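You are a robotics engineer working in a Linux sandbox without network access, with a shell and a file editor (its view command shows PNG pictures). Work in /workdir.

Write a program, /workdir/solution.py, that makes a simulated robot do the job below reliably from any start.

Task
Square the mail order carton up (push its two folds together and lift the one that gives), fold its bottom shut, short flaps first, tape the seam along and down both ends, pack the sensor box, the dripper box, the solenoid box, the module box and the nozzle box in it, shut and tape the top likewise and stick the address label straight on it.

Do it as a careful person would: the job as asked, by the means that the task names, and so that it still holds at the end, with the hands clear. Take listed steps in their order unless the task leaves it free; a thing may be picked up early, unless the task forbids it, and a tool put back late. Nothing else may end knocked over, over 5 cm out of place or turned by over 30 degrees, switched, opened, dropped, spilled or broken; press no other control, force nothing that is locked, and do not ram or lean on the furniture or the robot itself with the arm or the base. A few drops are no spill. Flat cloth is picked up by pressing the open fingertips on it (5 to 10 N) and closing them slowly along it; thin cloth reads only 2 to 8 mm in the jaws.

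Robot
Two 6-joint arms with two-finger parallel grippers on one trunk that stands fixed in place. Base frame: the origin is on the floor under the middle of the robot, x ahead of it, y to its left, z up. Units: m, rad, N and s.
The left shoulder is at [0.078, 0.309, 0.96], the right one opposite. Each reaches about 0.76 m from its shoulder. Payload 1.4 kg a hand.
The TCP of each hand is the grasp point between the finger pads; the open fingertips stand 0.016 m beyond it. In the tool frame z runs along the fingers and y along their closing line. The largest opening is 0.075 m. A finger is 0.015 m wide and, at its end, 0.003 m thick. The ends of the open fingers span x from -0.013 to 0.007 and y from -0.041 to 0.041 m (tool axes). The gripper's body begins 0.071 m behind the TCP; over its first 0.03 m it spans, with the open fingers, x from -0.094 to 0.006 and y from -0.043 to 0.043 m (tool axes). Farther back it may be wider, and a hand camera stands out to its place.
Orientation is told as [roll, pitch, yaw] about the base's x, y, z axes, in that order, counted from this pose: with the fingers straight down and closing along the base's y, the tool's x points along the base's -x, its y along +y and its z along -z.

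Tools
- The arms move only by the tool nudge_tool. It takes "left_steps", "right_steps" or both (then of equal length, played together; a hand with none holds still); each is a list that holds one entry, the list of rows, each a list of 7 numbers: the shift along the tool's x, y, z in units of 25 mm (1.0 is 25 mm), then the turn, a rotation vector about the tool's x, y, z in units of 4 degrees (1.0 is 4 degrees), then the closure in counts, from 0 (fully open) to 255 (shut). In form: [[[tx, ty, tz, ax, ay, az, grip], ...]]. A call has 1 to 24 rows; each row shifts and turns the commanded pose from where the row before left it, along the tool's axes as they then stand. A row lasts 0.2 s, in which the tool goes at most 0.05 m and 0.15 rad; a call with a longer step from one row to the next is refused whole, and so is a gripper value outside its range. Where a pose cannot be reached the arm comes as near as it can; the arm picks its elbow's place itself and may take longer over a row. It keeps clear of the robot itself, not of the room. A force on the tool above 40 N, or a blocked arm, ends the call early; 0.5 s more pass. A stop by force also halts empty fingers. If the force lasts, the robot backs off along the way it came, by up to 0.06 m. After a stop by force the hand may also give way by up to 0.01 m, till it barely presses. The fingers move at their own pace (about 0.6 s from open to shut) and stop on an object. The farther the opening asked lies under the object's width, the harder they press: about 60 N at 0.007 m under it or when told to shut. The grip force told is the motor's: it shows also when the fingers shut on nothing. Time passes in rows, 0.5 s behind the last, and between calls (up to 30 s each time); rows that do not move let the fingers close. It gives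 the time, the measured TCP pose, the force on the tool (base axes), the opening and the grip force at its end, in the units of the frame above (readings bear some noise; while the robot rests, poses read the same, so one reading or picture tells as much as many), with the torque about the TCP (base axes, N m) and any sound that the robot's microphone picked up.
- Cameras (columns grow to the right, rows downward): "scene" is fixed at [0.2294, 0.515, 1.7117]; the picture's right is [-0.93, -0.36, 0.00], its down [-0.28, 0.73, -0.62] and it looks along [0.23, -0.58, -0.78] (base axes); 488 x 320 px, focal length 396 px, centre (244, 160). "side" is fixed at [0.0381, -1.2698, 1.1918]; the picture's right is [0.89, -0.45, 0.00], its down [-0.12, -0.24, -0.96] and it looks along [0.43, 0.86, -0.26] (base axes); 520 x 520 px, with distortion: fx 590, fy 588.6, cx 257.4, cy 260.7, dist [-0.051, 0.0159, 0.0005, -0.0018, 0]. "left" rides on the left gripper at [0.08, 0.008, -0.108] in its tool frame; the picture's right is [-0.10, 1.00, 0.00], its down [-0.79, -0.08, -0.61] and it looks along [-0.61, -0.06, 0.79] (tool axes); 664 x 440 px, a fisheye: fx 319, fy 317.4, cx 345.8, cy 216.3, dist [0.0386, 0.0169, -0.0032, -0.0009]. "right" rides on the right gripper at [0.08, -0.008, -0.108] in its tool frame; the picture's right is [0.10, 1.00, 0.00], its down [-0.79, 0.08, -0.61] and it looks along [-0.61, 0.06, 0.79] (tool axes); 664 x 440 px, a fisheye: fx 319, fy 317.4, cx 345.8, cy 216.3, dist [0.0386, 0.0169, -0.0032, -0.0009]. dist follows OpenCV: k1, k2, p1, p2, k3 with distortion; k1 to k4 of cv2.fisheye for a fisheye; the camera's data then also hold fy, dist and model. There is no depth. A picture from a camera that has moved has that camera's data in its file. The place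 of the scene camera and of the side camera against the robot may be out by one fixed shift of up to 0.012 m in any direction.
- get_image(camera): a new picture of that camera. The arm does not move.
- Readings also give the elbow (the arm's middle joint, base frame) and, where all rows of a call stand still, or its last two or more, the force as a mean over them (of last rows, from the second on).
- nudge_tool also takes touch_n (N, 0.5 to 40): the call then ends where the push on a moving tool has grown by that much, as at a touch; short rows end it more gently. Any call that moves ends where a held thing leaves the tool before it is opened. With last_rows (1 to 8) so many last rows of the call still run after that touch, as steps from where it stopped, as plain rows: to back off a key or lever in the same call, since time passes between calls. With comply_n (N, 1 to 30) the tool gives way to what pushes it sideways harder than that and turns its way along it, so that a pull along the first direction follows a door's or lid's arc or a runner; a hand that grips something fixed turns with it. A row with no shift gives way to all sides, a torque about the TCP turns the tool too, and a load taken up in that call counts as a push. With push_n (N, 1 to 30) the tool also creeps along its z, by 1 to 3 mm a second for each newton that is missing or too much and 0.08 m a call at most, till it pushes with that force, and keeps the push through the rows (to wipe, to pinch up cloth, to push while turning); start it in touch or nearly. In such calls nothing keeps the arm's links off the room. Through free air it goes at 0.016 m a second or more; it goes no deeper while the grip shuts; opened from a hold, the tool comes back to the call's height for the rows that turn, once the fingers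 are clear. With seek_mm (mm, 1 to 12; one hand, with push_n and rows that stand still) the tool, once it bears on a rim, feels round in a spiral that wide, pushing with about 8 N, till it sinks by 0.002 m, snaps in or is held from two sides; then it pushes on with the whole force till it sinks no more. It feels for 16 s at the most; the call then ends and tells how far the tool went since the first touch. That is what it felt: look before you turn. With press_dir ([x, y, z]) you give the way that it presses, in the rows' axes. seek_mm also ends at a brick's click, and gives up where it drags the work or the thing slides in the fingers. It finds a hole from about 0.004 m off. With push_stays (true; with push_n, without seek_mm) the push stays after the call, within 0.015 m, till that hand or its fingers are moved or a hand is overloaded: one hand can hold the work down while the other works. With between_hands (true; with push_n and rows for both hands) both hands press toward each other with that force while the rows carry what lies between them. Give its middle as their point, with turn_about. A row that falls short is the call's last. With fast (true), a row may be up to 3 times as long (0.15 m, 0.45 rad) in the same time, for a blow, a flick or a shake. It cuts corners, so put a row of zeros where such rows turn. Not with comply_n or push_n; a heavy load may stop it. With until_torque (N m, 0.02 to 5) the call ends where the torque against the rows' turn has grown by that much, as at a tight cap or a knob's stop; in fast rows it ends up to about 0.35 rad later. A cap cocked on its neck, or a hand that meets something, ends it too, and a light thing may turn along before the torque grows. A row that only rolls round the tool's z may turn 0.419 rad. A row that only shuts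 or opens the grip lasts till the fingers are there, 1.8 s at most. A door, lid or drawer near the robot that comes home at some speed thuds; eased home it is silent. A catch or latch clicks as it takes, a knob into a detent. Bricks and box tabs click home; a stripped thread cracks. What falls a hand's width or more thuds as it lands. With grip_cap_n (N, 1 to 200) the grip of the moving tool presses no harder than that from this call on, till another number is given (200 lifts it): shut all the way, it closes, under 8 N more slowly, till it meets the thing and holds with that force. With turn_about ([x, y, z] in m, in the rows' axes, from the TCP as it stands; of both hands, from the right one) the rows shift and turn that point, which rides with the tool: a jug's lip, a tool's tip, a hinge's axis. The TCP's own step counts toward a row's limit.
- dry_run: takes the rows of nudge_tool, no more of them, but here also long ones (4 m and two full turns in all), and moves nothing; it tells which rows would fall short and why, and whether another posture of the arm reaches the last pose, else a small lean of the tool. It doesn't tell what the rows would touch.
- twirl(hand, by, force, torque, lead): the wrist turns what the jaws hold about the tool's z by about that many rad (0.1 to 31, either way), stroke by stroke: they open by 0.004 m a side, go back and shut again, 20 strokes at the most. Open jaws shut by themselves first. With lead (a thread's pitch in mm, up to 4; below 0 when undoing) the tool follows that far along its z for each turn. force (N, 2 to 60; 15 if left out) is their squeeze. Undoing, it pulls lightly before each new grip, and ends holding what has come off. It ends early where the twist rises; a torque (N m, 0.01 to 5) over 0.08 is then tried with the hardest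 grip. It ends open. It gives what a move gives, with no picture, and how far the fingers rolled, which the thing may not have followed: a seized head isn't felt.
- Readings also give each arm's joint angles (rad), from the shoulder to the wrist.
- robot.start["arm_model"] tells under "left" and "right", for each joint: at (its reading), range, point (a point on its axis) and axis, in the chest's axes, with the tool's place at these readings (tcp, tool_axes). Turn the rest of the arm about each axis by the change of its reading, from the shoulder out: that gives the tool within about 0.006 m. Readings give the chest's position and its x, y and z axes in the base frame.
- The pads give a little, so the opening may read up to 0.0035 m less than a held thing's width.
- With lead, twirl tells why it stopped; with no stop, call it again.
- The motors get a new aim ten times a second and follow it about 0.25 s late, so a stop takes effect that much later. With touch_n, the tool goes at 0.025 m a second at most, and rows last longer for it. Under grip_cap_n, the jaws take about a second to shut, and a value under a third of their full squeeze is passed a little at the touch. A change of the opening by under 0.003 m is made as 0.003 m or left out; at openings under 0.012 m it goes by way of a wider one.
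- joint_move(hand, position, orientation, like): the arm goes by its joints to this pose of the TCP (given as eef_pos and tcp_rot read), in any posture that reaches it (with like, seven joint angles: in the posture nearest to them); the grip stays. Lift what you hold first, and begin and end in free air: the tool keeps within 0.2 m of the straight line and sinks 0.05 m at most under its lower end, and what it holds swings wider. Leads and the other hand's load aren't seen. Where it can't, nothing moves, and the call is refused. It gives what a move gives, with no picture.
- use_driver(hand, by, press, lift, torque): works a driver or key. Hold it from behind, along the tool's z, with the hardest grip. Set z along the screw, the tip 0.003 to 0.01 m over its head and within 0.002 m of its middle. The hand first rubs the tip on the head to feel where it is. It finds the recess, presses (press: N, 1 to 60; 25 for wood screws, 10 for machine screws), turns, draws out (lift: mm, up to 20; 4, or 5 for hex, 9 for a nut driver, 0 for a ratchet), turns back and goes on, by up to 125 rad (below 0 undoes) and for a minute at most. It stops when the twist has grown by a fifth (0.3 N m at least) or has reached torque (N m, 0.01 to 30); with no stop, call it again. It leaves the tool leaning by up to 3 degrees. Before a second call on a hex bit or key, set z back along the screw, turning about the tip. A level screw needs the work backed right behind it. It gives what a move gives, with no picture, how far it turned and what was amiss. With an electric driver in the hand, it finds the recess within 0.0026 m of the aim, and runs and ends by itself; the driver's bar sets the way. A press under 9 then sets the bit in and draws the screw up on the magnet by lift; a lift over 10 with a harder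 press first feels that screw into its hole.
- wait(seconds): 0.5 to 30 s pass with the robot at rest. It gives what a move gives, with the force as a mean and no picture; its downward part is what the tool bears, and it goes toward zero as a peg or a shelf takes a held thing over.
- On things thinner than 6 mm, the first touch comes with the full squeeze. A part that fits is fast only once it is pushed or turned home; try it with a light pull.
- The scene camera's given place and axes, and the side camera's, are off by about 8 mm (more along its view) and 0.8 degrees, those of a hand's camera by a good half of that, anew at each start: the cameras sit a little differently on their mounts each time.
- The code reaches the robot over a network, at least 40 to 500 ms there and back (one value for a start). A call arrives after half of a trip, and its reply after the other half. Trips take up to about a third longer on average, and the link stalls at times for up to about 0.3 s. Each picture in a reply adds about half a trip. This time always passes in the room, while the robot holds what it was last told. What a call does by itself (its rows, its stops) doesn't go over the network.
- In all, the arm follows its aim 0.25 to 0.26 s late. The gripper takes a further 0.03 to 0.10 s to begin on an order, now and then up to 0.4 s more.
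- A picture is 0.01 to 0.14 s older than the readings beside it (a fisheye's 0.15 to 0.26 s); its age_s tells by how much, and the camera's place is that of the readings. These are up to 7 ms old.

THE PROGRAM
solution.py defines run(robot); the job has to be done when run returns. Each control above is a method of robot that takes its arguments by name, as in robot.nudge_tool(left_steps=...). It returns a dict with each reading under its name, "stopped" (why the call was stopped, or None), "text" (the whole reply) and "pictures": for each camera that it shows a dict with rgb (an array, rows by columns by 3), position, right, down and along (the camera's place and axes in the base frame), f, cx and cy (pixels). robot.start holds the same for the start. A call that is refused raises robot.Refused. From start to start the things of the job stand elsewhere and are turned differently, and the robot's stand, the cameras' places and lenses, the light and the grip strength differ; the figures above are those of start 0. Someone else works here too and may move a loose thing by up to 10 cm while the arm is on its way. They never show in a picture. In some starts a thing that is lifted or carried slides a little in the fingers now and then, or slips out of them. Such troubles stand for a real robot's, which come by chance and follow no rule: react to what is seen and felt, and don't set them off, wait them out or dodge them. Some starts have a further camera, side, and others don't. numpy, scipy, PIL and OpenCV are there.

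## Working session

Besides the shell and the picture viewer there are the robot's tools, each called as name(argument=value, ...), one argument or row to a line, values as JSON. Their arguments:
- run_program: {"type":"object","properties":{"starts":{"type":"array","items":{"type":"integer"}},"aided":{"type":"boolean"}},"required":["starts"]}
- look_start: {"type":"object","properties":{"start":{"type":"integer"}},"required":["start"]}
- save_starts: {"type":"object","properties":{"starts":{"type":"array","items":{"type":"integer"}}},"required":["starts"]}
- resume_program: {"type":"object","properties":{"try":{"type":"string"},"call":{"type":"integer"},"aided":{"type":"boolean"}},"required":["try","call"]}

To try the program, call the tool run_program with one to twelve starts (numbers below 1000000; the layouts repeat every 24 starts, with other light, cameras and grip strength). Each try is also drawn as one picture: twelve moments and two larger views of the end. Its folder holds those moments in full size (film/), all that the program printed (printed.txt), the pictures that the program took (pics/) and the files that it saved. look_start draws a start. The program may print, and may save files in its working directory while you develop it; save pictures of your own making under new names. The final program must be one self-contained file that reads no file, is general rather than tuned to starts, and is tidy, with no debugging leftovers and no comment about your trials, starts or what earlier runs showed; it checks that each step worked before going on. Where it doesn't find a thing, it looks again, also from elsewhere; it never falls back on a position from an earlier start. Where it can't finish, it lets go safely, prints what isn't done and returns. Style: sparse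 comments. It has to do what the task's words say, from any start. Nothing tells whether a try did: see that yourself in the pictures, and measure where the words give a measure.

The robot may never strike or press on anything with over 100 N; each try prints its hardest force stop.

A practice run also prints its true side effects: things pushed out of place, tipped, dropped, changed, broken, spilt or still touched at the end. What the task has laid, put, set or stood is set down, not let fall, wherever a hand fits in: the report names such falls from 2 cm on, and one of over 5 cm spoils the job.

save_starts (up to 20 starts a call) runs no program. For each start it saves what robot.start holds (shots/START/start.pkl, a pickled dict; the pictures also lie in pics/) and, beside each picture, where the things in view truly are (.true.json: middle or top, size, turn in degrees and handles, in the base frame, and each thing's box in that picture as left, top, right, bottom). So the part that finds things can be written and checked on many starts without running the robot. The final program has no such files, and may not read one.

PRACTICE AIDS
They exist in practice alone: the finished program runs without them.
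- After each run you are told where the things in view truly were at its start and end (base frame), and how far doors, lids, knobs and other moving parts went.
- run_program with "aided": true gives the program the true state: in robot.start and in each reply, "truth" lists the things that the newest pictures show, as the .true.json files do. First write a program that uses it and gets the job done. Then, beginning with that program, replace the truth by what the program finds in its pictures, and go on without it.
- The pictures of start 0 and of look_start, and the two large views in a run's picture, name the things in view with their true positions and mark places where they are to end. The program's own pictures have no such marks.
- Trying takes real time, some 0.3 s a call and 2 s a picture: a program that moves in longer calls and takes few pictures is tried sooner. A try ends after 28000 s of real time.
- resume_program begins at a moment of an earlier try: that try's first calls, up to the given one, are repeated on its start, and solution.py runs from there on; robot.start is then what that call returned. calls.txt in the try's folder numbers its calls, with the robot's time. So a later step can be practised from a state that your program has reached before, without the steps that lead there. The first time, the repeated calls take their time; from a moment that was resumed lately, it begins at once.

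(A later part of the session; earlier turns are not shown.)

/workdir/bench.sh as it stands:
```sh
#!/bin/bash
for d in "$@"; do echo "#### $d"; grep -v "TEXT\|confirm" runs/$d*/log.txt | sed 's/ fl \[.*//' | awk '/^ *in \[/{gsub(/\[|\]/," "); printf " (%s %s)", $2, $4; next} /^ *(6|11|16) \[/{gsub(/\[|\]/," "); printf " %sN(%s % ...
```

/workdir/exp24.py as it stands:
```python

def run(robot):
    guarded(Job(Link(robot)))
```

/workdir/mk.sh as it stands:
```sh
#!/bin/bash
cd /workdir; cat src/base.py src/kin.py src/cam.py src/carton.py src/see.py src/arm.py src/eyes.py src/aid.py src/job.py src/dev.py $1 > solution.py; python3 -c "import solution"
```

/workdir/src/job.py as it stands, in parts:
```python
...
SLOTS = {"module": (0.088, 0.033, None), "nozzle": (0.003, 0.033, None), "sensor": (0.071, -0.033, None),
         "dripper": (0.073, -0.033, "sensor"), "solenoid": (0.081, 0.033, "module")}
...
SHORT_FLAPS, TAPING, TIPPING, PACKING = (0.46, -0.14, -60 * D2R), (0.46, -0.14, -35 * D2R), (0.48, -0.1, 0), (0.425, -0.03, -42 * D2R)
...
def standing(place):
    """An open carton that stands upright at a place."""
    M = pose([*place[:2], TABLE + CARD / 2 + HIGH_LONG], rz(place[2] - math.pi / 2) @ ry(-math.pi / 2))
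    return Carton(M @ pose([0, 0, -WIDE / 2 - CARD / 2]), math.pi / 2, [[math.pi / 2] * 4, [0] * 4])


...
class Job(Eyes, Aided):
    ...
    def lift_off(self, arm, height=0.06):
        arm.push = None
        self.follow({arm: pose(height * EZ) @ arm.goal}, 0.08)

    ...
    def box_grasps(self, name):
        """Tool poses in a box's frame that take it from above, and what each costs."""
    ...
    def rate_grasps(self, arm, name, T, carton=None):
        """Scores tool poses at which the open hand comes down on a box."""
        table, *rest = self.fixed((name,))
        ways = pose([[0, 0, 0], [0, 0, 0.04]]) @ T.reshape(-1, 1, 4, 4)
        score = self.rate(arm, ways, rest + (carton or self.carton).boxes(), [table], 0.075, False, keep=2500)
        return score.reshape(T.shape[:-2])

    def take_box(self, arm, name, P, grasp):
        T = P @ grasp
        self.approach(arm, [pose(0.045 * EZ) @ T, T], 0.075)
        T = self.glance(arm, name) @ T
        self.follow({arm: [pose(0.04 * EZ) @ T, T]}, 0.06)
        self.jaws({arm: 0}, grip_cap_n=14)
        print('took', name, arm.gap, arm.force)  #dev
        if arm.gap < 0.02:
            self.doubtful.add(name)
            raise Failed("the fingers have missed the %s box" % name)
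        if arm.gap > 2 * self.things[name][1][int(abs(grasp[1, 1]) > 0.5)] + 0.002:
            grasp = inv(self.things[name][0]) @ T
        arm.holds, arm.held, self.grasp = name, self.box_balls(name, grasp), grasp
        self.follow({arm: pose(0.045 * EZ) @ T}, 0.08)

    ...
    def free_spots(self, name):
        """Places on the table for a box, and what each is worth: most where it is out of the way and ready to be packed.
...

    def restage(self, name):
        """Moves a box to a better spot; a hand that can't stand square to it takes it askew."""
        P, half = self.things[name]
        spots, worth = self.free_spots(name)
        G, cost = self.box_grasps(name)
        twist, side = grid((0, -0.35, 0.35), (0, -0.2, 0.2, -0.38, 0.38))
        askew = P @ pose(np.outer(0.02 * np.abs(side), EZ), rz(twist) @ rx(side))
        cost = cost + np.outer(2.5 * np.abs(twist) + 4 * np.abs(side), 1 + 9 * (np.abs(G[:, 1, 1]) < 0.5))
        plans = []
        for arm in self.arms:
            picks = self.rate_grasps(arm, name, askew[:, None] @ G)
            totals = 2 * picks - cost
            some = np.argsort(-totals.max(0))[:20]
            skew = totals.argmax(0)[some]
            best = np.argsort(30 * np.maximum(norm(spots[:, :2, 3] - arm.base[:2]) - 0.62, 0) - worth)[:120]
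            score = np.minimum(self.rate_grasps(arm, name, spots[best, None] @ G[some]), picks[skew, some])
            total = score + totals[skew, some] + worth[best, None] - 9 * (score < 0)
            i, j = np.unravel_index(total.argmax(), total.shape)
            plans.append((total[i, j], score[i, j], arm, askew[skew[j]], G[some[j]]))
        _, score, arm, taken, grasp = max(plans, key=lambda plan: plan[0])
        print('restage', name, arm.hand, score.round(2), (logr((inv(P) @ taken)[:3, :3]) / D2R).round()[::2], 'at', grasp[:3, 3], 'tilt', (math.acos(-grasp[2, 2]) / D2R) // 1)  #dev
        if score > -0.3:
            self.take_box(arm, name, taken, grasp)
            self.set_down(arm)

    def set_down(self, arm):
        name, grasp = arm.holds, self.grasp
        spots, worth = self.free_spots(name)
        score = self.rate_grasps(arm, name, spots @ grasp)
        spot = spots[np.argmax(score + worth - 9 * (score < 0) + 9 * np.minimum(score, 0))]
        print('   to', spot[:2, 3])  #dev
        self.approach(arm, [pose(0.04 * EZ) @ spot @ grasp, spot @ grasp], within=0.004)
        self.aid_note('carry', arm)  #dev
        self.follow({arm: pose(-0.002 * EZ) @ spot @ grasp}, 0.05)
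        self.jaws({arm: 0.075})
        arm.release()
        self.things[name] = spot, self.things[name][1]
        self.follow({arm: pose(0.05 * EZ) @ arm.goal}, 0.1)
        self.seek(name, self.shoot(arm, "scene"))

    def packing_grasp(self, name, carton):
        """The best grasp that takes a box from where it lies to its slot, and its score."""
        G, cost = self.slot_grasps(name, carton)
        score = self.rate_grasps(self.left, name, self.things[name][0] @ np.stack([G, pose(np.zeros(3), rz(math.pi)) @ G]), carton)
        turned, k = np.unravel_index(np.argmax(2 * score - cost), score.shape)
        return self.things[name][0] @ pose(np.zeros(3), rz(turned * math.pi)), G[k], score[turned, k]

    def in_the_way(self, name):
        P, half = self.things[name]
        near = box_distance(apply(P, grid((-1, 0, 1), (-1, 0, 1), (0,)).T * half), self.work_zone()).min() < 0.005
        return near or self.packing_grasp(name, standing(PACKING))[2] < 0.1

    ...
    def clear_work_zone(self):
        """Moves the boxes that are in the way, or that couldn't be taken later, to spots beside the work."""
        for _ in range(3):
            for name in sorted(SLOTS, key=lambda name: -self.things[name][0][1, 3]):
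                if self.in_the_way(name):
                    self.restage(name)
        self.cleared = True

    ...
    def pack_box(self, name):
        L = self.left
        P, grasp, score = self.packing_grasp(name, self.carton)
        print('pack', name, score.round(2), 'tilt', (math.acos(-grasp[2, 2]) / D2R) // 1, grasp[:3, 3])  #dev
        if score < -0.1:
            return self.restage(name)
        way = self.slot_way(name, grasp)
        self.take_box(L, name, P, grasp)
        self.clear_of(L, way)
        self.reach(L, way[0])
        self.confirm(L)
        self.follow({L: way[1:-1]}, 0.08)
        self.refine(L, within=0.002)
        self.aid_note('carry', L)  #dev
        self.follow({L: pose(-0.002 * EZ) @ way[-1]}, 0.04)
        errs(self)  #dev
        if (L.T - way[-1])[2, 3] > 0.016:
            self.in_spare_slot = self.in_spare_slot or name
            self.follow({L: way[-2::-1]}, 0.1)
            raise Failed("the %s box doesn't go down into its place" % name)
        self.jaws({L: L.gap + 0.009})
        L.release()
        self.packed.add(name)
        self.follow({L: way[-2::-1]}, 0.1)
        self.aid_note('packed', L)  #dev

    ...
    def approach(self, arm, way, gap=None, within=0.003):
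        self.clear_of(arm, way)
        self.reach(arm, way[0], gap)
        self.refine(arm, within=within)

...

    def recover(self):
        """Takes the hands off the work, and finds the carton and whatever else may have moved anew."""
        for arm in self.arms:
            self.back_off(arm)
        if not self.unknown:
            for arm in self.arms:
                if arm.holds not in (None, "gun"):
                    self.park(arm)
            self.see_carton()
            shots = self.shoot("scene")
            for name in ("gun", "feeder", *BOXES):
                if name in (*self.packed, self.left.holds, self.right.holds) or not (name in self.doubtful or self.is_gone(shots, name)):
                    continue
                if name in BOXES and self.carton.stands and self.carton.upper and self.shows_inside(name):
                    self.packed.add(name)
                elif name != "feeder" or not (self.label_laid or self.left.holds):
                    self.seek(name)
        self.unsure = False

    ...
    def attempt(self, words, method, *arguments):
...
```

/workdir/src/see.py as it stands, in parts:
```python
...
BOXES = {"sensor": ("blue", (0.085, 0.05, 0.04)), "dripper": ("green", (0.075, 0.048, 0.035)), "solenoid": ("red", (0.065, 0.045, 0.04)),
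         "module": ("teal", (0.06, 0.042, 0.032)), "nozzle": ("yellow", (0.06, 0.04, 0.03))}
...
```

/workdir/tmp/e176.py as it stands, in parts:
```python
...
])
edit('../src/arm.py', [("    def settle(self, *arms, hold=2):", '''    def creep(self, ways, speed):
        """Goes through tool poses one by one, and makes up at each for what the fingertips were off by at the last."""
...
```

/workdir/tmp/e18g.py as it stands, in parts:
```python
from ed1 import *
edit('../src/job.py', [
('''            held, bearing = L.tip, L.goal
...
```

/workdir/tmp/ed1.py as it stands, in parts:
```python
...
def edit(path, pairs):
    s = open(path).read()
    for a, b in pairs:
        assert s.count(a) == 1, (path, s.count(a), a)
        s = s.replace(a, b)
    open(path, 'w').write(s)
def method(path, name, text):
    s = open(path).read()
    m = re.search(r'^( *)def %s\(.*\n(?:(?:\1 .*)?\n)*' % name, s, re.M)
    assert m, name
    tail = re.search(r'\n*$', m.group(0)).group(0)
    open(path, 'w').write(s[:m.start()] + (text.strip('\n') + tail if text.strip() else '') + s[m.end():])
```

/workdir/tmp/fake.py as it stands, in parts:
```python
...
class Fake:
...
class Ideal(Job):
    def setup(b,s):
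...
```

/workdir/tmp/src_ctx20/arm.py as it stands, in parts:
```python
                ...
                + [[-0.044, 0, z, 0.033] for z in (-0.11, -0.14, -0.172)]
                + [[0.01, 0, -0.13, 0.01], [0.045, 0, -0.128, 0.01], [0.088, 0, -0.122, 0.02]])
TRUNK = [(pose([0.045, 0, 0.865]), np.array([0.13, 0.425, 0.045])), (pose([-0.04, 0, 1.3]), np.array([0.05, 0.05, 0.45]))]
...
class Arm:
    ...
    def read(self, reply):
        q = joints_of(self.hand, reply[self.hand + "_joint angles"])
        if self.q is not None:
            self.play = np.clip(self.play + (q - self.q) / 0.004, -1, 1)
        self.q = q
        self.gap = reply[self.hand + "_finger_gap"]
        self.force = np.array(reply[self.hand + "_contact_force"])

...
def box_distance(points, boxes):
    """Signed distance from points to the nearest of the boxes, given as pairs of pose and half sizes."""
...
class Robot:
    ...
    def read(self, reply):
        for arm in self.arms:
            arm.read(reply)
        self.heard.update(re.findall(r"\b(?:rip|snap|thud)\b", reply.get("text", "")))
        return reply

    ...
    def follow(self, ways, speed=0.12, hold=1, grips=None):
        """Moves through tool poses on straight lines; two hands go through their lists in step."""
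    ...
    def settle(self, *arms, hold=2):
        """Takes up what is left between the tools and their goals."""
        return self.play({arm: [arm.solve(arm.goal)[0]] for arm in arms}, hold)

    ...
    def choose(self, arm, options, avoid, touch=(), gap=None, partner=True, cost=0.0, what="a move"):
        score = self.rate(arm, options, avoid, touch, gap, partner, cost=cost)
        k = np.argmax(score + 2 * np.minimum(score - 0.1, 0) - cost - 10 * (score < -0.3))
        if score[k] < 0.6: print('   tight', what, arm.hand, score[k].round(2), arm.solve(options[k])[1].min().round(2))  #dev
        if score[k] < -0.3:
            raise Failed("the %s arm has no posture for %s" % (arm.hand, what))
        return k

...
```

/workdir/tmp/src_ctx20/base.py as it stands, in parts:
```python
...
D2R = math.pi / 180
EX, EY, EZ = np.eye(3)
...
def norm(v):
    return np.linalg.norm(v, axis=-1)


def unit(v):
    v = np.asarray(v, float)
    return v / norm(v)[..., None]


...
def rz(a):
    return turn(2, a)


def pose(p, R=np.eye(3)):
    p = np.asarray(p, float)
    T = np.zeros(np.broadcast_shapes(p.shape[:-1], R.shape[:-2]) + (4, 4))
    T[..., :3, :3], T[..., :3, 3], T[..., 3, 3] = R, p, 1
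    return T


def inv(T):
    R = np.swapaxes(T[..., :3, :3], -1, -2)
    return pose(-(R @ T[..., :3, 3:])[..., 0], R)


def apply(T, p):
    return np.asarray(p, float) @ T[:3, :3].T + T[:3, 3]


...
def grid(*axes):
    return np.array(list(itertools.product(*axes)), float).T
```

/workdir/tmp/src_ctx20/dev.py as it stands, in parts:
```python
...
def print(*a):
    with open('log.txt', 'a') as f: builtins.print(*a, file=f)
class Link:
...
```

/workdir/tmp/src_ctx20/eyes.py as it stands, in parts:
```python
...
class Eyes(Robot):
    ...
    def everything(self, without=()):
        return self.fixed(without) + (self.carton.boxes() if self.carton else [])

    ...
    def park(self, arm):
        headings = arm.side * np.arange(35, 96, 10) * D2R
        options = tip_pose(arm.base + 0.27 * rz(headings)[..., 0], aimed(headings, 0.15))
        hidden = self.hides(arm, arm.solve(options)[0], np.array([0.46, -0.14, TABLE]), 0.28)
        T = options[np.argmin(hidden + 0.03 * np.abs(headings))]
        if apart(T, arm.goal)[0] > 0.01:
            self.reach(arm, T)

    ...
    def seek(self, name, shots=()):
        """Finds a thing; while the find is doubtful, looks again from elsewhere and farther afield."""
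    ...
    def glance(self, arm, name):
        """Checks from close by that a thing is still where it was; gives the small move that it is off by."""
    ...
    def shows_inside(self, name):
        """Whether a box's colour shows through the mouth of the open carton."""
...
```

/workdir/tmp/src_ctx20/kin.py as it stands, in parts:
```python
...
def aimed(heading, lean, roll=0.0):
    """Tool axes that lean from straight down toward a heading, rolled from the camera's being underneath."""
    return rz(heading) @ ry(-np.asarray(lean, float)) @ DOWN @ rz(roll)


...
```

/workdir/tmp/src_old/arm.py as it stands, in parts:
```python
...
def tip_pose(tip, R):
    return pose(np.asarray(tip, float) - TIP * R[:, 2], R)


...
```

```bash
cd /workdir/tmp && python3 - <<'E'
from ed1 import *
edit('../src/arm.py',[("[[0.01, 0, -0.13, 0.01], [0.045, 0, -0.128, 0.01], [0.088, 0, -0.122, 0.02]]","[[x, 0, -0.129, 0.01] for x in (0.003, 0.021, 0.039, 0.057)] + [[0.088, 0, -0.122, 0.02]]")])
method('../src/job.py','restage','''    def restage(self, name):
        """Moves a box to a better spot."""
        P = self.things[name][0]
        spots, worth = self.free_spots(name)
        G, cost = self.box_grasps(name)
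        plans = []
        for arm in self.arms:
            picks = self.rate_grasps(arm, name, P @ G)
            some = np.argsort(cost - 2 * picks)[:20]
            best = np.argsort(30 * np.maximum(norm(spots[:, :2, 3] - arm.base[:2]) - 0.62, 0) - worth)[:120]
            score = np.minimum(self.rate_grasps(arm, name, spots[best, None] @ G[some]), picks[some])
            total = score + (2 * picks - cost)[some] + worth[best, None] - 9 * (score < 0.2)
            i, j = np.unravel_index(total.argmax(), total.shape)
            plans.append((total[i, j], score[i, j], arm, G[some[j]]))
        _, score, arm, grasp = max(plans, key=lambda plan: plan[0])
        print('restage', name, arm.hand, score.round(2), 'at', grasp[:3, 3], 'tilt', (math.acos(-grasp[2, 2]) / D2R) // 1)  #dev
        if score < 0.2 and (lane := self.box_lane(name)).any():
            self.drag_box(name, lane)
        elif score > -0.2:
            self.take_box(arm, name, P, grasp)
            self.set_down(arm)

    def box_lane(self, name):
        """Shifts that lead a box over free table to where a hand can take it better."""
        P, half = self.things[name]
        far, heading = grid(np.arange(5) * 0.03, np.arange(16) * math.pi / 8)
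        lanes = np.linspace(0, far[:, None] * rz(heading)[..., 0], 6, axis=1)
        foot = lanes[:, :, None] + apply(P, grid((-1, 0, 1), (-1, 0, 1), (-1,)).T * half)
        room = np.minimum(box_distance(foot, self.everything((name, "table"))), np.minimum(foot[..., 0] - self.edge, self.rims[1] - foot[..., 1])).min(-1)
        lanes = lanes[room.min(1) > min(room[0, 0], 0.008) - 0.002]
        G, cost = self.box_grasps(name)
        G = P @ G[np.argsort(cost)[:70:2]]
        score = np.max([self.rate_grasps(arm, name, pose(lanes[:, -1:]) @ G).max(1) for arm in self.arms], 0)
        k = np.argmax(np.minimum(score, 0.8) - 3 * norm(lanes[:, -1]))
        print('lane', name, P[:2, 3], lanes[k, -1], score[0].round(2), '->', score[k].round(2))  #dev
        return lanes[k]

    def drag_box(self, name, lane):
        """Draws a box along with a fingertip on its top."""
        P, half = self.things[name]
        top = apply(P, half * EZ)
        arm = min(self.arms, key=lambda arm: norm(arm.base - top))
        heading, lean, roll = grid(np.arange(-40, 41, 10), np.arange(10, 81, 5), np.arange(-90, 91, 30)) * D2R
        options = tip_pose(top + np.vstack([0.04 * EZ, lane]), aimed(arm.heading(top) + heading, lean, roll)[:, None])
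        way = options[self.choose(arm, options, self.everything((name,)), (), 0, False, 0.3 * lean, "dragging a box")]
        self.approach(arm, way, 0)
        way = self.glance(arm, name) @ way
        self.follow({arm: way[1]}, 0.04)
        arm.push = -5 * EZ
        self.settle(arm)
        arm.push = 1.5 * unit(lane[-1]) - 5 * EZ
        self.follow({arm: way[2:]}, 0.03)
        self.things[name] = pose(lane[-1]) @ self.things[name][0], half
        self.lift_off(arm)
        self.seek(name)
''')
edit('../src/job.py',[('''        if arm.gap > 2 * self.things[name][1][int(abs(grasp[1, 1]) > 0.5)] + 0.002:
            grasp = inv(self.things[name][0]) @ T
''',''),
('''                if name in BOXES and self.carton.stands and self.carton.upper and self.shows_inside(name):
                    self.packed.add(name)
                elif name != "feeder" or not (self.label_laid or self.left.holds):
                    self.seek(name)
''','''                if name != "feeder" or not (self.label_laid or self.left.holds):
                    self.track_down(name)
'''),
('''    def recover(self):''','''    def track_down(self, name):
        """Finds a thing anew; a box that is nowhere on the table may have slipped into the carton."""
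        try:
            self.seek(name)
        except Failed:
            if not (name in BOXES and self.carton.stands and self.carton.upper and self.shows_inside(name)):
                raise
            self.packed.add(name)

    def recover(self):'''),
("        for _ in range(3):\n            for name in sorted(SLOTS","        for _ in range(4):\n            for name in sorted(SLOTS"),
("self.packing_grasp(name, standing(PACKING))[2] < 0.1","self.packing_grasp(name, standing(PACKING))[2] < 0.3"),
("        if score < -0.1:\n            return self.restage(name)","        if score < 0:\n            return self.restage(name)")])
E
cd .. && ./mk.sh exp24.py && time ./fk.sh; for s in $(seq 0 23); do echo $s $(grep -c "^restage" tmp/fk$s/log.txt) $(grep "^lane\|tight dragg" tmp/fk$s/log.txt | sed 's/  */ /g'); done | cut -c1-260
```

```text
0
0    END t 1277 cpu 25 taped 2 packed 5 gun 1 label 0      File "/workdir/solution.py", line 2749, in guarded      File "/workdir/solution.py", line 2676, in work      File "/workdir/solution.py", line 2665, in attempt      File "/workdir/tmp/fake.py", line 42, in take_label      File "/workdir/solution.py", line 2469, in take_label      File "/workdir/solution.py", line 592, in fit_label
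1 END t 1222 cpu 50 taped 2 packed 5 gun 1 label 0      File "/workdir/solution.py", line 2749, in guarded      File "/workdir/solution.py", line 2676, in work      File "/workdir/solution.py", line 2665, in attempt      File "/workdir/tmp/fake.py", line 42, in take_label      File "/workdir/solution.py", line 2469, in take_label      File "/workdir/solution.py", line 592, in fit_label
2 END t 1252 cpu 73 taped 2 packed 5 gun 1 label 0      File "/workdir/solution.py", line 2749, in guarded      File "/workdir/solution.py", line 2676, in work      File "/workdir/solution.py", line 2665, in attempt      File "/workdir/tmp/fake.py", line 42, in take_label      File "/workdir/solution.py", line 2469, in take_label      File "/workdir/solution.py", line 592, in fit_label
3 END t 1273 cpu 98 taped 2 packed 5 gun 1 label 0      File "/workdir/solution.py", line 2749, in guarded      File "/workdir/solution.py", line 2676, in work      File "/workdir/solution.py", line 2665, in attempt      File "/workdir/tmp/fake.py", line 42, in take_label      File "/workdir/solution.py", line 2469, in take_label      File "/workdir/solution.py", line 592, in fit_label
4 END t 1274 cpu 122 taped 2 packed 5 gun 1 label 0      File "/workdir/solution.py", line 2749, in guarded      File "/workdir/solution.py", line 2676, in work      File "/workdir/solution.py", line 2665, in attempt      File "/workdir/tmp/fake.py", line 42, in take_label      File "/workdir/solution.py", line 2469, in take_label      File "/workdir/solution.py", line 592, in fit_label
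0 5
1 4
2 3 lane nozzle [ 0.711 -0.067] [-0.064 0.064 0. ] -13.59 -> -11.08
3 5 lane sensor [0.587 0. ] [-0.042 0.042 0. ] -0.21 -> 0.95
4 5
5 4 lane sensor [0.582 0.032] [-0.042 0.042 0. ] -1.64 -> 1.0
6 2
7 2
8 5
9 3
10 3
11 2
12 3 lane sensor [0.603 0.275] [-0.042 0.042 0. ] -9.63 -> 1.0
13 2
14 6 lane nozzle [0.713 0.147] [-0.064 0.064 0. ] -1.58 -> 1.0
15 2
16 4 lane dripper [0.669 0.073] [-0. -0.06 0. ] -1.01 -> 0.43
17 5
18 3
19 4
20 3
21 5
22 4
23 5
real	5m0.332s
user	9m37.228s
sys	0m4.709s
```

```bash
cd /workdir/tmp && python3 - <<'E'
from ed1 import *
edit('../src/job.py',[('''        G, cost = self.box_grasps(name)
        G = P @ G[np.argsort(cost)[:70:2]]
        score = np.max([self.rate_grasps(arm, name, pose(lanes[:, -1:]) @ G).max(1) for arm in self.arms], 0)
''','''        T = P @ self.box_grasps(name)[0]
        score = np.array([max(self.rate_grasps(arm, name, pose(end) @ T).max() for arm in self.arms) for end in lanes[:, -1]])
''')])
E
sed -n 26,37p fake.py | cut -c1-260; sed -n 54,70p fake.py | cut -c1-260; head -4 fake.py
```

```text
class Ideal(Job):
    def setup(b,s):
        os.chdir('/workdir'); T=truth(s); sh=list(start_shots(s).values()); os.makedirs(f'/workdir/tmp/fk{s}',exist_ok=True); os.chdir(f'/workdir/tmp/fk{s}'); open('log.txt','w')
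        b.carton=Carton(true_carton(T)); b.calibrated=True; b.unknown=[]
        for a in b.arms: a.leads=0*a.leads; b.sync(a)
        for n,v in BOXES.items():
            t=T.get(n+' box'); b.things[n]=(pose(t['centre'],rz(t['yaw']*D2R)),np.array(v[1])/2) if t else find_box(sh,n,*AREAS[n])[:2]
        t=T['address label']; b.things['feeder']=pose(t['centre'],rz((t['yaw']+90)*D2R)),np.zeros(3)
        b.things['gun']=find_gun(sh,*(AREAS['gun'] if s!=13 else ((0.58,-0.53),0.08)))[:2]; P,h,share=find_board(sh,*AREAS['board'])
        b.things['board']=(P if share>0.4 else pose([0.8,-0.3,TABLE])),h
        b.edge=find_edge(sh,grid((0,),np.linspace(-0.75,0.3,40),(TABLE,)).T,EX,np.arange(0.15,0.5,0.01)); r=-find_edge(sh,grid(np.linspace(0.4,0.75,20),(0,),(TABLE,)).T,-EY,np.arange(-0.8,-0.25,0.01)); b.rims=r-1.4,r
        solution.print('edge',b.edge,r,'gun',b.things['gun'][0][:2,3],'board',P[:2,3],share)
solution.label_share=lambda s,P: np.float64(P[2,3]>0.83)
solution.LEADS[:]=0; solution.STIFF[:]=1e9
if __name__=='__main__':
    for s in map(int,sys.argv[1:]):
        b=Ideal(Link(Fake(s))); b.setup(s); guarded(b); L=open('log.txt').read().split('\n')
        builtins.print(s,L[-2],*[l for l in L if l.startswith(("Couldn","Gave",'  File')) or 'Error' in l][:6],sep='\n   ',flush=True)
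# offline stand-in: ideal arms, things are where the program believes
import sys,json,glob,os; sys.path.insert(0,'/workdir/tmp')
from vis import *
import solution
```

```bash
cd /workdir && sed -i 's/^solution.label_share=.*/&; solution.fit_label=lambda s,P: P/' tmp/fake.py && ./mk.sh exp24.py && cat > tmp/pert.py <<'E'
from fake import *
from builtins import print as P_
for seed in range(int(sys.argv[1]),int(sys.argv[2])):
    s=seed%24; rng=np.random.default_rng(seed); b=Ideal(Link(Fake(s))); b.setup(s)
    for a in b.arms: b.park(a)
    for k,n in enumerate(rng.permutation(list(BOXES))):
        P,h=b.things[n]
        for _ in range(50):
            Q=pose(P[:3,3]+(k<2)*rng.uniform(0.05,0.1)*rz(rng.uniform(0,7))[:,0],rz(rng.uniform(0,7))); rim=apply(Q,grid((-1,0,1),(-1,0,1),(-1,)).T*h)
            if box_distance(rim,b.everything((n,'table'))).min()>0.008 and rim[:,0].min()>b.edge+0.01 and rim[:,1].max()<b.rims[1]-0.01: b.things[n]=Q,h; break
    b.attempt('make room',b.clear_work_zone); L=open('log.txt').read().split('\n')
    bad=[(n,b.things[n][0][:2,3].round(2).tolist(),round(float(b.packing_grasp(n,standing(PACKING))[2]),2)) for n in BOXES if b.in_the_way(n)]
    P_(seed,'r%d l%d'%(sum(l.startswith('restage') for l in L),sum(l.startswith('lane') for l in L)),*bad,*[l for l in L if l.startswith('Couldn')],*([l for l in L if l.startswith('lane')][:2] if bad else []),end='\n' if bad else '; ',flush=True)
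E
(python3 tmp/pert.py 0 12 > tmp/a.txt 2>&1; python3 tmp/pert.py 24 36 >> tmp/a.txt 2>&1) & (python3 tmp/pert.py 12 24 > tmp/b.txt 2>&1; python3 tmp/pert.py 36 48 >> tmp/b.txt 2>&1); wait; cat tmp/a.txt tmp/b.txt | sed 's/  */ /g' | cut -c1-420
```

```text
0 r7 l2; 1 r4 l0; 2 r5 l1; 3 r5 l1; 4 r4 l0; 5 r3 l1; 6 r2 l0; 7 r2 l0; 8 r3 l0; 9 r4 l0; 10 r3 l0; 11 r3 l0; 24 r6 l2; 25 r5 l0; 26 r4 l1; 27 r3 l0; 28 r5 l0; 29 r4 l1; 30 r2 l0; 31 r1 l0; 32 r3 l0; 33 r3 l0; 34 r3 l0; 35 r2 l0; 12 r3 l1; 13 r2 l0; 14 r3 l0; 15 r4 l0; 16 r4 l2; 17 r3 l0; 18 r2 l0; 19 r4 l0; 20 r3 l0; 21 r4 l1; 22 r5 l0; 23 r3 l0; 36 r3 l1; 37 r2 l0; 38 r8 l2; 39 r2 l0; 40 r2 l0; 41 r4 l0; 42 r1 l0; 
```

```bash
cd /workdir && tail -c 80 tmp/b.txt
./mk.sh exp24.py
```

```text
40 r2 l0; 41 r4 l0; 42 r1 l0; 43 r3 l0; 44 r4 l0; 45 r5 l0; 46 r4 l0; 47 r4 l0; 
```

run_program(
  starts=[72,74,75,76,77,79,80,81,84,86,88,89],
  aided=true,
)

```text
start 72: the program ran to its end; ended at 1862 s after 991 calls; force stops 0; side effects: none; picture: runs/101_start72/film.png
truly, at the start (base frame, m): mail order carton middle [0.53, -0.195, 0.742], turned -90.0 degrees; sensor box middle [0.725, -0.097, 0.76], turned -152.0 degrees; mail order carton inside top [0.485, -0.195, 0.828], turned -90.0 degrees; dripper box middle [0.408, 0.034, 0.757], turned 169.0 degrees; solenoid box middle [0.668, 0.163, 0.76], turned 23.0 degrees; module box middle [0.424, 0.176, 0.756], turned -95.0 degrees; nozzle box middle [0.62, -0.018, 0.755], turned 13.0 degrees; address label middle [0.705, 0.045, 0.815], turned -90.0 degrees; mail order carton front bottom flap middle [0.436, -0.195, 0.742], turned to 0.0 degrees (shut 90.0, open 0.0); mail order carton left bottom flap middle [0.44, -0.16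, 0.749], turned to 0.0 degrees (shut 90.0, open 0.0); mail order carton back bottom flap middle [0.436, -0.365, 0.752], turned to 0.0 degrees (shut 90.0, open 0.0); mail order carton left wall middle [0.53, -0.16, 0.749], turned to 2.0 degrees (shut 90.0, open 0.0); mail order carton right bottom flap middle [0.44, -0.4, 0.745], turned to -0.0 degrees (shut 90.0, open 0.0); mail order carton back wall middle [0.53, -0.365, 0.752], turned to 178.0 degrees (shut 90.0, open 0.0); mail order carton right wall middle [0.53, -0.4, 0.745], turned to 2.0 degrees (shut 90.0, open 0.0); mail order carton left top flap middle [0.62, -0.16, 0.749], turned to 0.0 degrees (shut 90.0, open 0.0)
truly, at the end (base frame, m): mail order carton middle [0.533, -0.058, 0.792], turned -25.0 degrees; sensor box middle [0.546, -0.193, 0.767], turned 152.0 degrees; mail order carton inside top [0.496, -0.136, 0.748], turned -25.0 degrees; dripper box middle [0.547, -0.193, 0.805], turned 150.0 degrees; solenoid box middle [0.584, -0.137, 0.799], turned 150.0 degrees; module box middle [0.59, -0.143, 0.763], turned 152.0 degrees; nozzle box middle [0.514, -0.104, 0.759], turned -23.0 degrees; address label middle [0.491, -0.167, 0.846], turned -114.0 degrees; mail order carton back wall middle [0.456, -0.214, 0.792], turned to 88.9 degrees (shut 90.0, open 0.0); mail order carton back top flap middle [0.474, -0.174, 0.843], turned to 90.1 degrees (shut 90.0, open 0.0); mail order carton left top flap middle [0.423, -0.103, 0.837], turned to 92.8 degrees (shut 90.0, open 0.0); red tape gun middle [0.566, -0.615, 0.769], turned 11.0 degrees; mail order carton back bottom flap middle [0.474, -0.174, 0.742], turned to 90.0 degrees (shut 90.0, open 0.0); mail order carton right top flap middle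 [0.566, -0.168, 0.839], turned to 89.9 degrees (shut 90.0, open 0.0); mail order carton left wall middle [0.384, -0.084, 0.792], turned to 91.1 degrees (shut 90.0, open 0.0); mail order carton left bottom flap middle [0.423, -0.103, 0.745], turned to 89.7 degrees (shut 90.0, open 0.0)
truly, parts that move: mail order carton front bottom flap turns from 90 (shut) to 0 (open) degrees: 0 at the start, -0.6 to 90.3 on the way, 90 at the end; mail order carton left bottom flap turns from 90 (shut) to 0 (open) degrees: 0 at the start, -0.4 to 147.6 on the way, 89.7 at the end; mail order carton back bottom flap turns from 90 (shut) to 0 (open) degrees: 0 at the start, -2.5 to 90.3 on the way, 90 at the end; mail order carton left wall turns from 90 (shut) to 0 (open) degrees: 2 at the start, 2 to 135 on the way, 91.1 at the end; mail order carton right bottom flap turns from 90 (shut) to 0 (open) degrees: -0 at the start, -0 to 147.6 on the way, 89.7 at the end; mail order carton back wall turns from 90 (shut) to 0 (open) degrees: 178 at the start, 45 to 178 on the way, 88.9 at the end; mail order carton right wall turns from 90 (shut) to 0 (open) degrees: 2 at the start, 2 to 135 on the way, 91.1 at the end; mail order carton left top flap turns from 90 (shut) to 0 (open) degrees: 0 at the start, 0 to 155 on the way, 92.8 at the end

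start 74: the program ran to its end; ended at 1929 s after 904 calls; force stops 0; side effects: none; picture: runs/101_start74/film.png
truly, at the start (base frame, m): mail order carton middle [0.502, -0.171, 0.742], turned -82.0 degrees; sensor box middle [0.518, 0.106, 0.76], turned -34.0 degrees; mail order carton inside top [0.458, -0.177, 0.828], turned -82.0 degrees; dripper box middle [0.407, 0.024, 0.757], turned 102.0 degrees; solenoid box middle [0.608, 0.254, 0.76], turned -133.0 degrees; module box middle [0.487, 0.246, 0.756], turned -49.0 degrees; nozzle box middle [0.711, -0.067, 0.755], turned 90.0 degrees; address label middle [0.7, 0.104, 0.815], turned -76.0 degrees; mail order carton left bottom flap middle [0.408, -0.148, 0.749], turned to 0.0 degrees (shut 90.0, open 0.0); mail order carton front bottom flap middle [0.409, -0.183, 0.742], turned to 0.0 degrees (shut 90.0, open 0.0); mail order carton left wall middle [0.497, -0.136, 0.749], turned to 2.0 degrees (shut 90.0, open 0.0); mail order carton back bottom flap middle [0.431, -0.352, 0.752], turned to 0.0 degrees (shut 90.0, open 0.0); mail order carton left top flap middle [0.586, -0.124, 0.749], turned to 0.0 degrees (shut 90.0, open 0.0); mail order carton right bottom flap middle [0.44, -0.386, 0.745], turned to -0.0 degrees (shut 90.0, open 0.0); mail order carton front top flap middle [0.595, -0.159, 0.742], turned to 0.0 degrees (shut 90.0, open 0.0); mail order carton back wall middle [0.524, -0.339, 0.752], turned to 178.0 degrees (shut 90.0, open 0.0)
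truly, at the end (base frame, m): mail order carton middle [0.512, -0.082, 0.792], turned -28.0 degrees; sensor box middle [0.517, -0.217, 0.767], turned -29.0 degrees; mail order carton inside top [0.471, -0.158, 0.748], turned -28.0 degrees; dripper box middle [0.523, -0.22, 0.805], turned 150.0 degrees; solenoid box middle [0.557, -0.166, 0.799], turned 151.0 degrees; module box middle [0.566, -0.171, 0.763], turned -29.0 degrees; nozzle box middle [0.492, -0.131, 0.76], turned 152.0 degrees; address label middle [0.463, -0.191, 0.845], turned -118.0 degrees; mail order carton back wall middle [0.428, -0.234, 0.792], turned to 89.5 degrees (shut 90.0, open 0.0); mail order carton back top flap middle [0.449, -0.196, 0.843], turned to 90.0 degrees (shut 90.0, open 0.0); mail order carton left top flap middle [0.401, -0.121, 0.837], turned to 93.0 degrees (shut 90.0, open 0.0); red tape gun middle [0.57, -0.529, 0.769], turned 1.0 degrees; mail order carton back bottom flap middle [0.449, -0.196, 0.742], turned to 90.0 degrees (shut 90.0, open 0.0); mail order carton left wall middle [0.363, -0.1, 0.792], turned to 90.5 degrees (shut 90.0, open 0.0); mail order carton front top flap middle [0.492, -0.12, 0.843], turned to 90.0 degrees (shut 90.0, open 0.0); mail order carton right wall middle [0.577, -0.216, 0.792], turned to 90.5 degrees (shut 90.0, open 0.0)
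truly, parts that move: mail order carton left bottom flap turns from 90 (shut) to 0 (open) degrees: 0 at the start, 0 to 152.2 on the way, 89.7 at the end; mail order carton front bottom flap turns from 90 (shut) to 0 (open) degrees: 0 at the start, -2.3 to 90.4 on the way, 90 at the end; mail order carton left wall turns from 90 (shut) to 0 (open) degrees: 2 at the start, 2 to 92.8 on the way, 90.5 at the end; mail order carton back bottom flap turns from 90 (shut) to 0 (open) degrees: 0 at the start, -2.5 to 90.3 on the way, 90 at the end; mail order carton left top flap turns from 90 (shut) to 0 (open) degrees: 0 at the start, 0 to 154.7 on the way, 93 at the end; mail order carton right bottom flap turns from 90 (shut) to 0 (open) degrees: -0 at the start, -0 to 135.2 on the way, 89.7 at the end; mail order carton front top flap turns from 90 (shut) to 0 (open) degrees: 0 at the start, -0.7 to 90.3 on the way, 90 at the end; mail order carton back wall turns from 90 (shut) to 0 (open) degrees: 178 at the start, 45 to 178 on the way, 89.5 at the end

start 75: the program ran to its end; ended at 2179 s after 1042 calls; force stops 0; side effects: none; picture: runs/101_start75/film.png
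truly, at the start (base frame, m): mail order carton middle [0.53, -0.245, 0.742], turned -90.0 degrees; sensor box middle [0.587, 0.0, 0.76], turned -88.0 degrees; mail order carton inside top [0.485, -0.245, 0.828], turned -90.0 degrees; dripper box middle [0.639, 0.126, 0.757], turned -41.0 degrees; solenoid box middle [0.43, 0.147, 0.76], turned -106.0 degrees; module box middle [0.412, -0.013, 0.756], turned 79.0 degrees; nozzle box middle [0.539, 0.147, 0.755], turned 47.0 degrees; address label middle [0.705, -0.005, 0.815], turned -90.0 degrees; mail order carton left bottom flap middle [0.44, -0.21, 0.749], turned to 0.0 degrees (shut 90.0, open 0.0); mail order carton front bottom flap middle [0.436, -0.245, 0.742], turned to 0.0 degrees (shut 90.0, open 0.0); mail order carton left wall middle [0.53, -0.21, 0.749], turned to 2.0 degrees (shut 90.0, open 0.0); mail order carton back bottom flap middle [0.436, -0.415, 0.752], turned to 0.0 degrees (shut 90.0, open 0.0); mail order carton left top flap middle [0.62, -0.21, 0.749], turned to 0.0 degrees (shut 90.0, open 0.0); mail order carton front top flap middle [0.624, -0.245, 0.742], turned to 0.0 degrees (shut 90.0, open 0.0); mail order carton right bottom flap middle [0.44, -0.45, 0.745], turned to -0.0 degrees (shut 90.0, open 0.0); mail order carton back wall middle [0.53, -0.415, 0.752], turned to 178.0 degrees (shut 90.0, open 0.0)
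truly, at the end (base frame, m): mail order carton middle [0.525, -0.068, 0.792], turned -31.0 degrees; sensor box middle [0.523, -0.206, 0.767], turned -34.0 degrees; mail order carton inside top [0.48, -0.142, 0.748], turned -31.0 degrees; dripper box middle [0.526, -0.203, 0.805], turned -33.0 degrees; solenoid box middle [0.572, -0.153, 0.799], turned -34.0 degrees; module box middle [0.574, -0.158, 0.763], turned 147.0 degrees; nozzle box middle [0.502, -0.114, 0.758], turned -32.0 degrees; address label middle [0.472, -0.17, 0.845], turned -121.0 degrees
truly, parts that move: mail order carton left bottom flap turns from 90 (shut) to 0 (open) degrees: 0 at the start, 0 to 155.1 on the way, 89.7 at the end; mail order carton front bottom flap turns from 90 (shut) to 0 (open) degrees: 0 at the start, -1.9 to 90.4 on the way, 90 at the end; mail order carton left wall turns from 90 (shut) to 0 (open) degrees: 2 at the start, 2 to 109.5 on the way, 90.5 at the end; mail order carton back bottom flap turns from 90 (shut) to 0 (open) degrees: 0 at the start, -2.5 to 90.3 on the way, 90 at the end; mail order carton left top flap turns from 90 (shut) to 0 (open) degrees: 0 at the start, -0.2 to 160 on the way, 96.5 at the end; mail order carton front top flap turns from 90 (shut) to 0 (open) degrees: 0 at the start, -0.5 to 90.3 on the way, 90.2 at the end; mail order carton right bottom flap turns from 90 (shut) to 0 (open) degrees: -0 at the start, -0 to 146 on the way, 89.7 at the end; mail order carton back wall turns from 90 (shut) to 0 (open) degrees: 178 at the start, 45 to 178 on the way, 89.5 at the end

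start 76: the program ran to its end; ended at 2132 s after 995 calls; force stops 0; side effects: none; picture: runs/101_start76/film.png
truly, at the start (base frame, m): mail order carton middle [0.46, -0.242, 0.742], turned -72.0 degrees; sensor box middle [0.558, -0.024, 0.76], turned 76.0 degrees; mail order carton inside top [0.418, -0.255, 0.828], turned -72.0 degrees; dripper box middle [0.46, 0.0, 0.757], turned -95.0 degrees; solenoid box middle [0.425, 0.097, 0.76], turned -121.0 degrees; module box middle [0.407, 0.188, 0.756], turned -83.0 degrees; nozzle box middle [0.659, 0.097, 0.755], turned 88.0 degrees; address label middle [0.752, -0.027, 0.815], turned -86.0 degrees; mail order carton left bottom flap middle [0.364, -0.236, 0.749], turned to 0.0 degrees (shut 90.0, open 0.0); mail order carton front bottom flap middle [0.371, -0.27, 0.742], turned to 0.0 degrees (shut 90.0, open 0.0); mail order carton left wall middle [0.45, -0.208, 0.749], turned to 2.0 degrees (shut 90.0, open 0.0); mail order carton back bottom flap middle [0.423, -0.432, 0.752], turned to 0.0 degrees (shut 90.0, open 0.0); mail order carton left top flap middle [0.535, -0.181, 0.749], turned to 0.0 degrees (shut 90.0, open 0.0); mail order carton right bottom flap middle [0.437, -0.464, 0.745], turned to -0.0 degrees (shut 90.0, open 0.0); mail order carton back wall middle [0.512, -0.403, 0.752], turned to 178.0 degrees (shut 90.0, open 0.0); mail order carton front top flap middle [0.55, -0.213, 0.742], turned to 0.0 degrees (shut 90.0, open 0.0)
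truly, at the end (base frame, m): mail order carton middle [0.524, -0.089, 0.792], turned -32.0 degrees; sensor box middle [0.52, -0.222, 0.767], turned -34.0 degrees; mail order carton inside top [0.478, -0.162, 0.748], turned -32.0 degrees; dripper box middle [0.523, -0.226, 0.805], turned -34.0 degrees; solenoid box middle [0.563, -0.176, 0.799], turned 145.0 degrees; module box middle [0.572, -0.179, 0.763], turned -34.0 degrees; nozzle box middle [0.5, -0.136, 0.758], turned 148.0 degrees; address label middle [0.465, -0.199, 0.845], turned -121.0 degrees; mail order carton back wall middle [0.43, -0.235, 0.792], turned to 89.3 degrees (shut 90.0, open 0.0); mail order carton back top flap middle [0.453, -0.198, 0.843], turned to 90.2 degrees (shut 90.0, open 0.0)
truly, parts that move: mail order carton left bottom flap turns from 90 (shut) to 0 (open) degrees: 0 at the start, 0 to 154.6 on the way, 89.7 at the end; mail order carton front bottom flap turns from 90 (shut) to 0 (open) degrees: 0 at the start, -1.1 to 90.4 on the way, 90 at the end; mail order carton left wall turns from 90 (shut) to 0 (open) degrees: 2 at the start, 2 to 106.5 on the way, 90.7 at the end; mail order carton back bottom flap turns from 90 (shut) to 0 (open) degrees: 0 at the start, -2.5 to 90.3 on the way, 90 at the end; mail order carton left top flap turns from 90 (shut) to 0 (open) degrees: 0 at the start, 0 to 156.2 on the way, 94 at the end; mail order carton right bottom flap turns from 90 (shut) to 0 (open) degrees: -0 at the start, -0 to 145.2 on the way, 89.7 at the end; mail order carton back wall turns from 90 (shut) to 0 (open) degrees: 178 at the start, 45 to 178 on the way, 89.3 at the end; mail order carton front top flap turns from 90 (shut) to 0 (open) degrees: 0 at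 the start, -0.2 to 90.3 on the way, 90.2 at the end

start 77: the program ran to its end; ended at 1708 s after 948 calls; force stops 0; side effects: none; picture: runs/101_start77/film.png
truly, at the start (base frame, m): mail order carton middle [0.528, -0.208, 0.742], turned -101.0 degrees; sensor box middle [0.582, 0.032, 0.76], turned 86.0 degrees; mail order carton inside top [0.484, -0.199, 0.828], turned -101.0 degrees; dripper box middle [0.383, -0.021, 0.757], turned -74.0 degrees; solenoid box middle [0.511, 0.118, 0.76], turned -178.0 degrees; module box middle [0.408, 0.111, 0.756], turned 179.0 degrees; nozzle box middle [0.39, 0.219, 0.755], turned -162.0 degrees; address label middle [0.668, 0.022, 0.815], turned -83.0 degrees; mail order carton left bottom flap middle [0.447, -0.156, 0.749], turned to 0.0 degrees (shut 90.0, open 0.0); mail order carton front bottom flap middle [0.436, -0.19, 0.742], turned to 0.0 degrees (shut 90.0, open 0.0); mail order carton back bottom flap middle [0.403, -0.356, 0.752], turned to 0.0 degrees (shut 90.0, open 0.0); mail order carton left wall middle [0.535, -0.174, 0.749], turned to 2.0 degrees (shut 90.0, open 0.0); mail order carton right bottom flap middle [0.4, -0.392, 0.745], turned to -0.0 degrees (shut 90.0, open 0.0); mail order carton back wall middle [0.495, -0.375, 0.752], turned to 178.0 degrees (shut 90.0, open 0.0); mail order carton left top flap middle [0.623, -0.191, 0.749], turned to 0.0 degrees (shut 90.0, open 0.0); mail order carton right wall middle [0.488, -0.409, 0.745], turned to 2.0 degrees (shut 90.0, open 0.0)
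truly, at the end (base frame, m): mail order carton middle [0.529, -0.084, 0.792], turned -28.0 degrees; sensor box middle [0.532, -0.214, 0.767], turned 149.0 degrees; mail order carton inside top [0.488, -0.16, 0.748], turned -28.0 degrees; dripper box middle [0.534, -0.22, 0.805], turned -30.0 degrees; solenoid box middle [0.569, -0.163, 0.799], turned 150.0 degrees; module box middle [0.583, -0.172, 0.763], turned 150.0 degrees; nozzle box middle [0.508, -0.131, 0.758], turned 150.0 degrees; address label middle [0.482, -0.191, 0.845], turned -116.0 degrees
truly, parts that move: mail order carton left bottom flap turns from 90 (shut) to 0 (open) degrees: 0 at the start, -0.1 to 151.3 on the way, 89.7 at the end; mail order carton front bottom flap turns from 90 (shut) to 0 (open) degrees: 0 at the start, -2.5 to 90.3 on the way, 90 at the end; mail order carton back bottom flap turns from 90 (shut) to 0 (open) degrees: 0 at the start, -2.6 to 90.3 on the way, 90 at the end; mail order carton left wall turns from 90 (shut) to 0 (open) degrees: 2 at the start, 2 to 135 on the way, 90.1 at the end; mail order carton right bottom flap turns from 90 (shut) to 0 (open) degrees: -0 at the start, -0 to 144.4 on the way, 89.7 at the end; mail order carton back wall turns from 90 (shut) to 0 (open) degrees: 178 at the start, 45 to 178 on the way, 89.9 at the end; mail order carton left top flap turns from 90 (shut) to 0 (open) degrees: 0 at the start, 0 to 155.8 on the way, 93.2 at the end; mail order carton right wall turns from 90 (shut) to 0 (open) degrees: 2 at the start, 2 to 135 on the way, 90.1 at the end

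start 79: the program ran to its end; ended at 1700 s after 902 calls; force stops 0; side effects: none; picture: runs/101_start79/film.png
truly, at the start (base frame, m): mail order carton middle [0.402, -0.117, 0.742], turned -75.0 degrees; sensor box middle [0.495, 0.292, 0.76], turned -174.0 degrees; mail order carton inside top [0.359, -0.129, 0.828], turned -75.0 degrees; dripper box middle [0.507, 0.105, 0.757], turned -145.0 degrees; solenoid box middle [0.408, 0.159, 0.76], turned -130.0 degrees; module box middle [0.315, 0.149, 0.756], turned 112.0 degrees; nozzle box middle [0.379, 0.294, 0.755], turned -18.0 degrees; address label middle [0.611, 0.147, 0.815], turned -79.0 degrees; mail order carton left bottom flap middle [0.306, -0.107, 0.749], turned to 0.0 degrees (shut 90.0, open 0.0); mail order carton front bottom flap middle [0.312, -0.142, 0.742], turned to 0.0 degrees (shut 90.0, open 0.0); mail order carton left wall middle [0.393, -0.083, 0.749], turned to 2.0 degrees (shut 90.0, open 0.0); mail order carton left top flap middle [0.48, -0.059, 0.749], turned to 0.0 degrees (shut 90.0, open 0.0); mail order carton back bottom flap middle [0.357, -0.306, 0.752], turned to 0.0 degrees (shut 90.0, open 0.0); mail order carton front top flap middle [0.493, -0.092, 0.742], turned to 0.0 degrees (shut 90.0, open 0.0); mail order carton back wall middle [0.447, -0.281, 0.752], turned to 178.0 degrees (shut 90.0, open 0.0); mail order carton back top flap middle [0.538, -0.256, 0.752], turned to 0.0 degrees (shut 90.0, open 0.0)
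truly, at the end (base frame, m): mail order carton middle [0.511, -0.07, 0.792], turned -30.0 degrees; sensor box middle [0.512, -0.205, 0.767], turned 149.0 degrees; mail order carton inside top [0.468, -0.145, 0.748], turned -30.0 degrees; dripper box middle [0.518, -0.209, 0.805], turned 148.0 degrees; solenoid box middle [0.555, -0.156, 0.799], turned 149.0 degrees; module box middle [0.562, -0.159, 0.763], turned 148.0 degrees; nozzle box middle [0.488, -0.116, 0.758], turned -30.0 degrees; address label middle [0.454, -0.183, 0.845], turned -120.0 degrees
truly, parts that move: mail order carton left bottom flap turns from 90 (shut) to 0 (open) degrees: 0 at the start, 0 to 150.8 on the way, 89.7 at the end; mail order carton front bottom flap turns from 90 (shut) to 0 (open) degrees: 0 at the start, -3.1 to 90.3 on the way, 90 at the end; mail order carton left wall turns from 90 (shut) to 0 (open) degrees: 2 at the start, 2 to 109 on the way, 90.1 at the end; mail order carton left top flap turns from 90 (shut) to 0 (open) degrees: 0 at the start, 0 to 159.7 on the way, 95.8 at the end; mail order carton back bottom flap turns from 90 (shut) to 0 (open) degrees: 0 at the start, -3.1 to 90.3 on the way, 90 at the end; mail order carton front top flap turns from 90 (shut) to 0 (open) degrees: 0 at the start, -0.3 to 90.3 on the way, 90.2 at the end; mail order carton back wall turns from 90 (shut) to 0 (open) degrees: 178 at the start, 45 to 178 on the way, 89.9 at the end; mail order carton back top flap turns from 90 (shut) to 0 (open) degrees: 0 at the start, -2.6 to 90.3 on the way, 90.2 at the end

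start 80: the program ran to its end; ended at 2123 s after 1024 calls; force stops 0; side effects: none; picture: runs/101_start80/film.png
truly, at the start (base frame, m): mail order carton middle [0.366, -0.134, 0.742], turned -80.0 degrees; sensor box middle [0.511, 0.138, 0.76], turned -112.0 degrees; mail order carton inside top [0.322, -0.142, 0.828], turned -80.0 degrees; dripper box middle [0.415, 0.063, 0.757], turned -79.0 degrees; solenoid box middle [0.32, 0.293, 0.76], turned -159.0 degrees; module box middle [0.406, 0.162, 0.756], turned 171.0 degrees; nozzle box middle [0.502, 0.236, 0.755], turned 171.0 degrees; address label middle [0.623, 0.099, 0.815], turned -93.0 degrees; mail order carton left bottom flap middle [0.271, -0.116, 0.749], turned to 0.0 degrees (shut 90.0, open 0.0); mail order carton front bottom flap middle [0.273, -0.151, 0.742], turned to 0.0 degrees (shut 90.0, open 0.0); mail order carton left wall middle [0.359, -0.1, 0.749], turned to 2.0 degrees (shut 90.0, open 0.0); mail order carton left top flap middle [0.448, -0.084, 0.749], turned to 0.0 degrees (shut 90.0, open 0.0); mail order carton front top flap middle [0.458, -0.118, 0.742], turned to 0.0 degrees (shut 90.0, open 0.0); mail order carton back bottom flap middle [0.304, -0.318, 0.752], turned to 0.0 degrees (shut 90.0, open 0.0); mail order carton back wall middle [0.396, -0.302, 0.752], turned to 178.0 degrees (shut 90.0, open 0.0); mail order carton right bottom flap middle [0.314, -0.352, 0.745], turned to -0.0 degrees (shut 90.0, open 0.0)
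truly, at the end (base frame, m): mail order carton middle [0.512, -0.071, 0.792], turned -29.0 degrees; sensor box middle [0.514, -0.211, 0.767], turned -27.0 degrees; mail order carton inside top [0.47, -0.147, 0.748], turned -29.0 degrees; dripper box middle [0.514, -0.206, 0.805], turned -27.0 degrees; solenoid box middle [0.556, -0.152, 0.799], turned 149.0 degrees; module box middle [0.56, -0.158, 0.763], turned 148.0 degrees; nozzle box middle [0.491, -0.119, 0.758], turned 150.0 degrees; address label middle [0.458, -0.181, 0.846], turned -120.0 degrees
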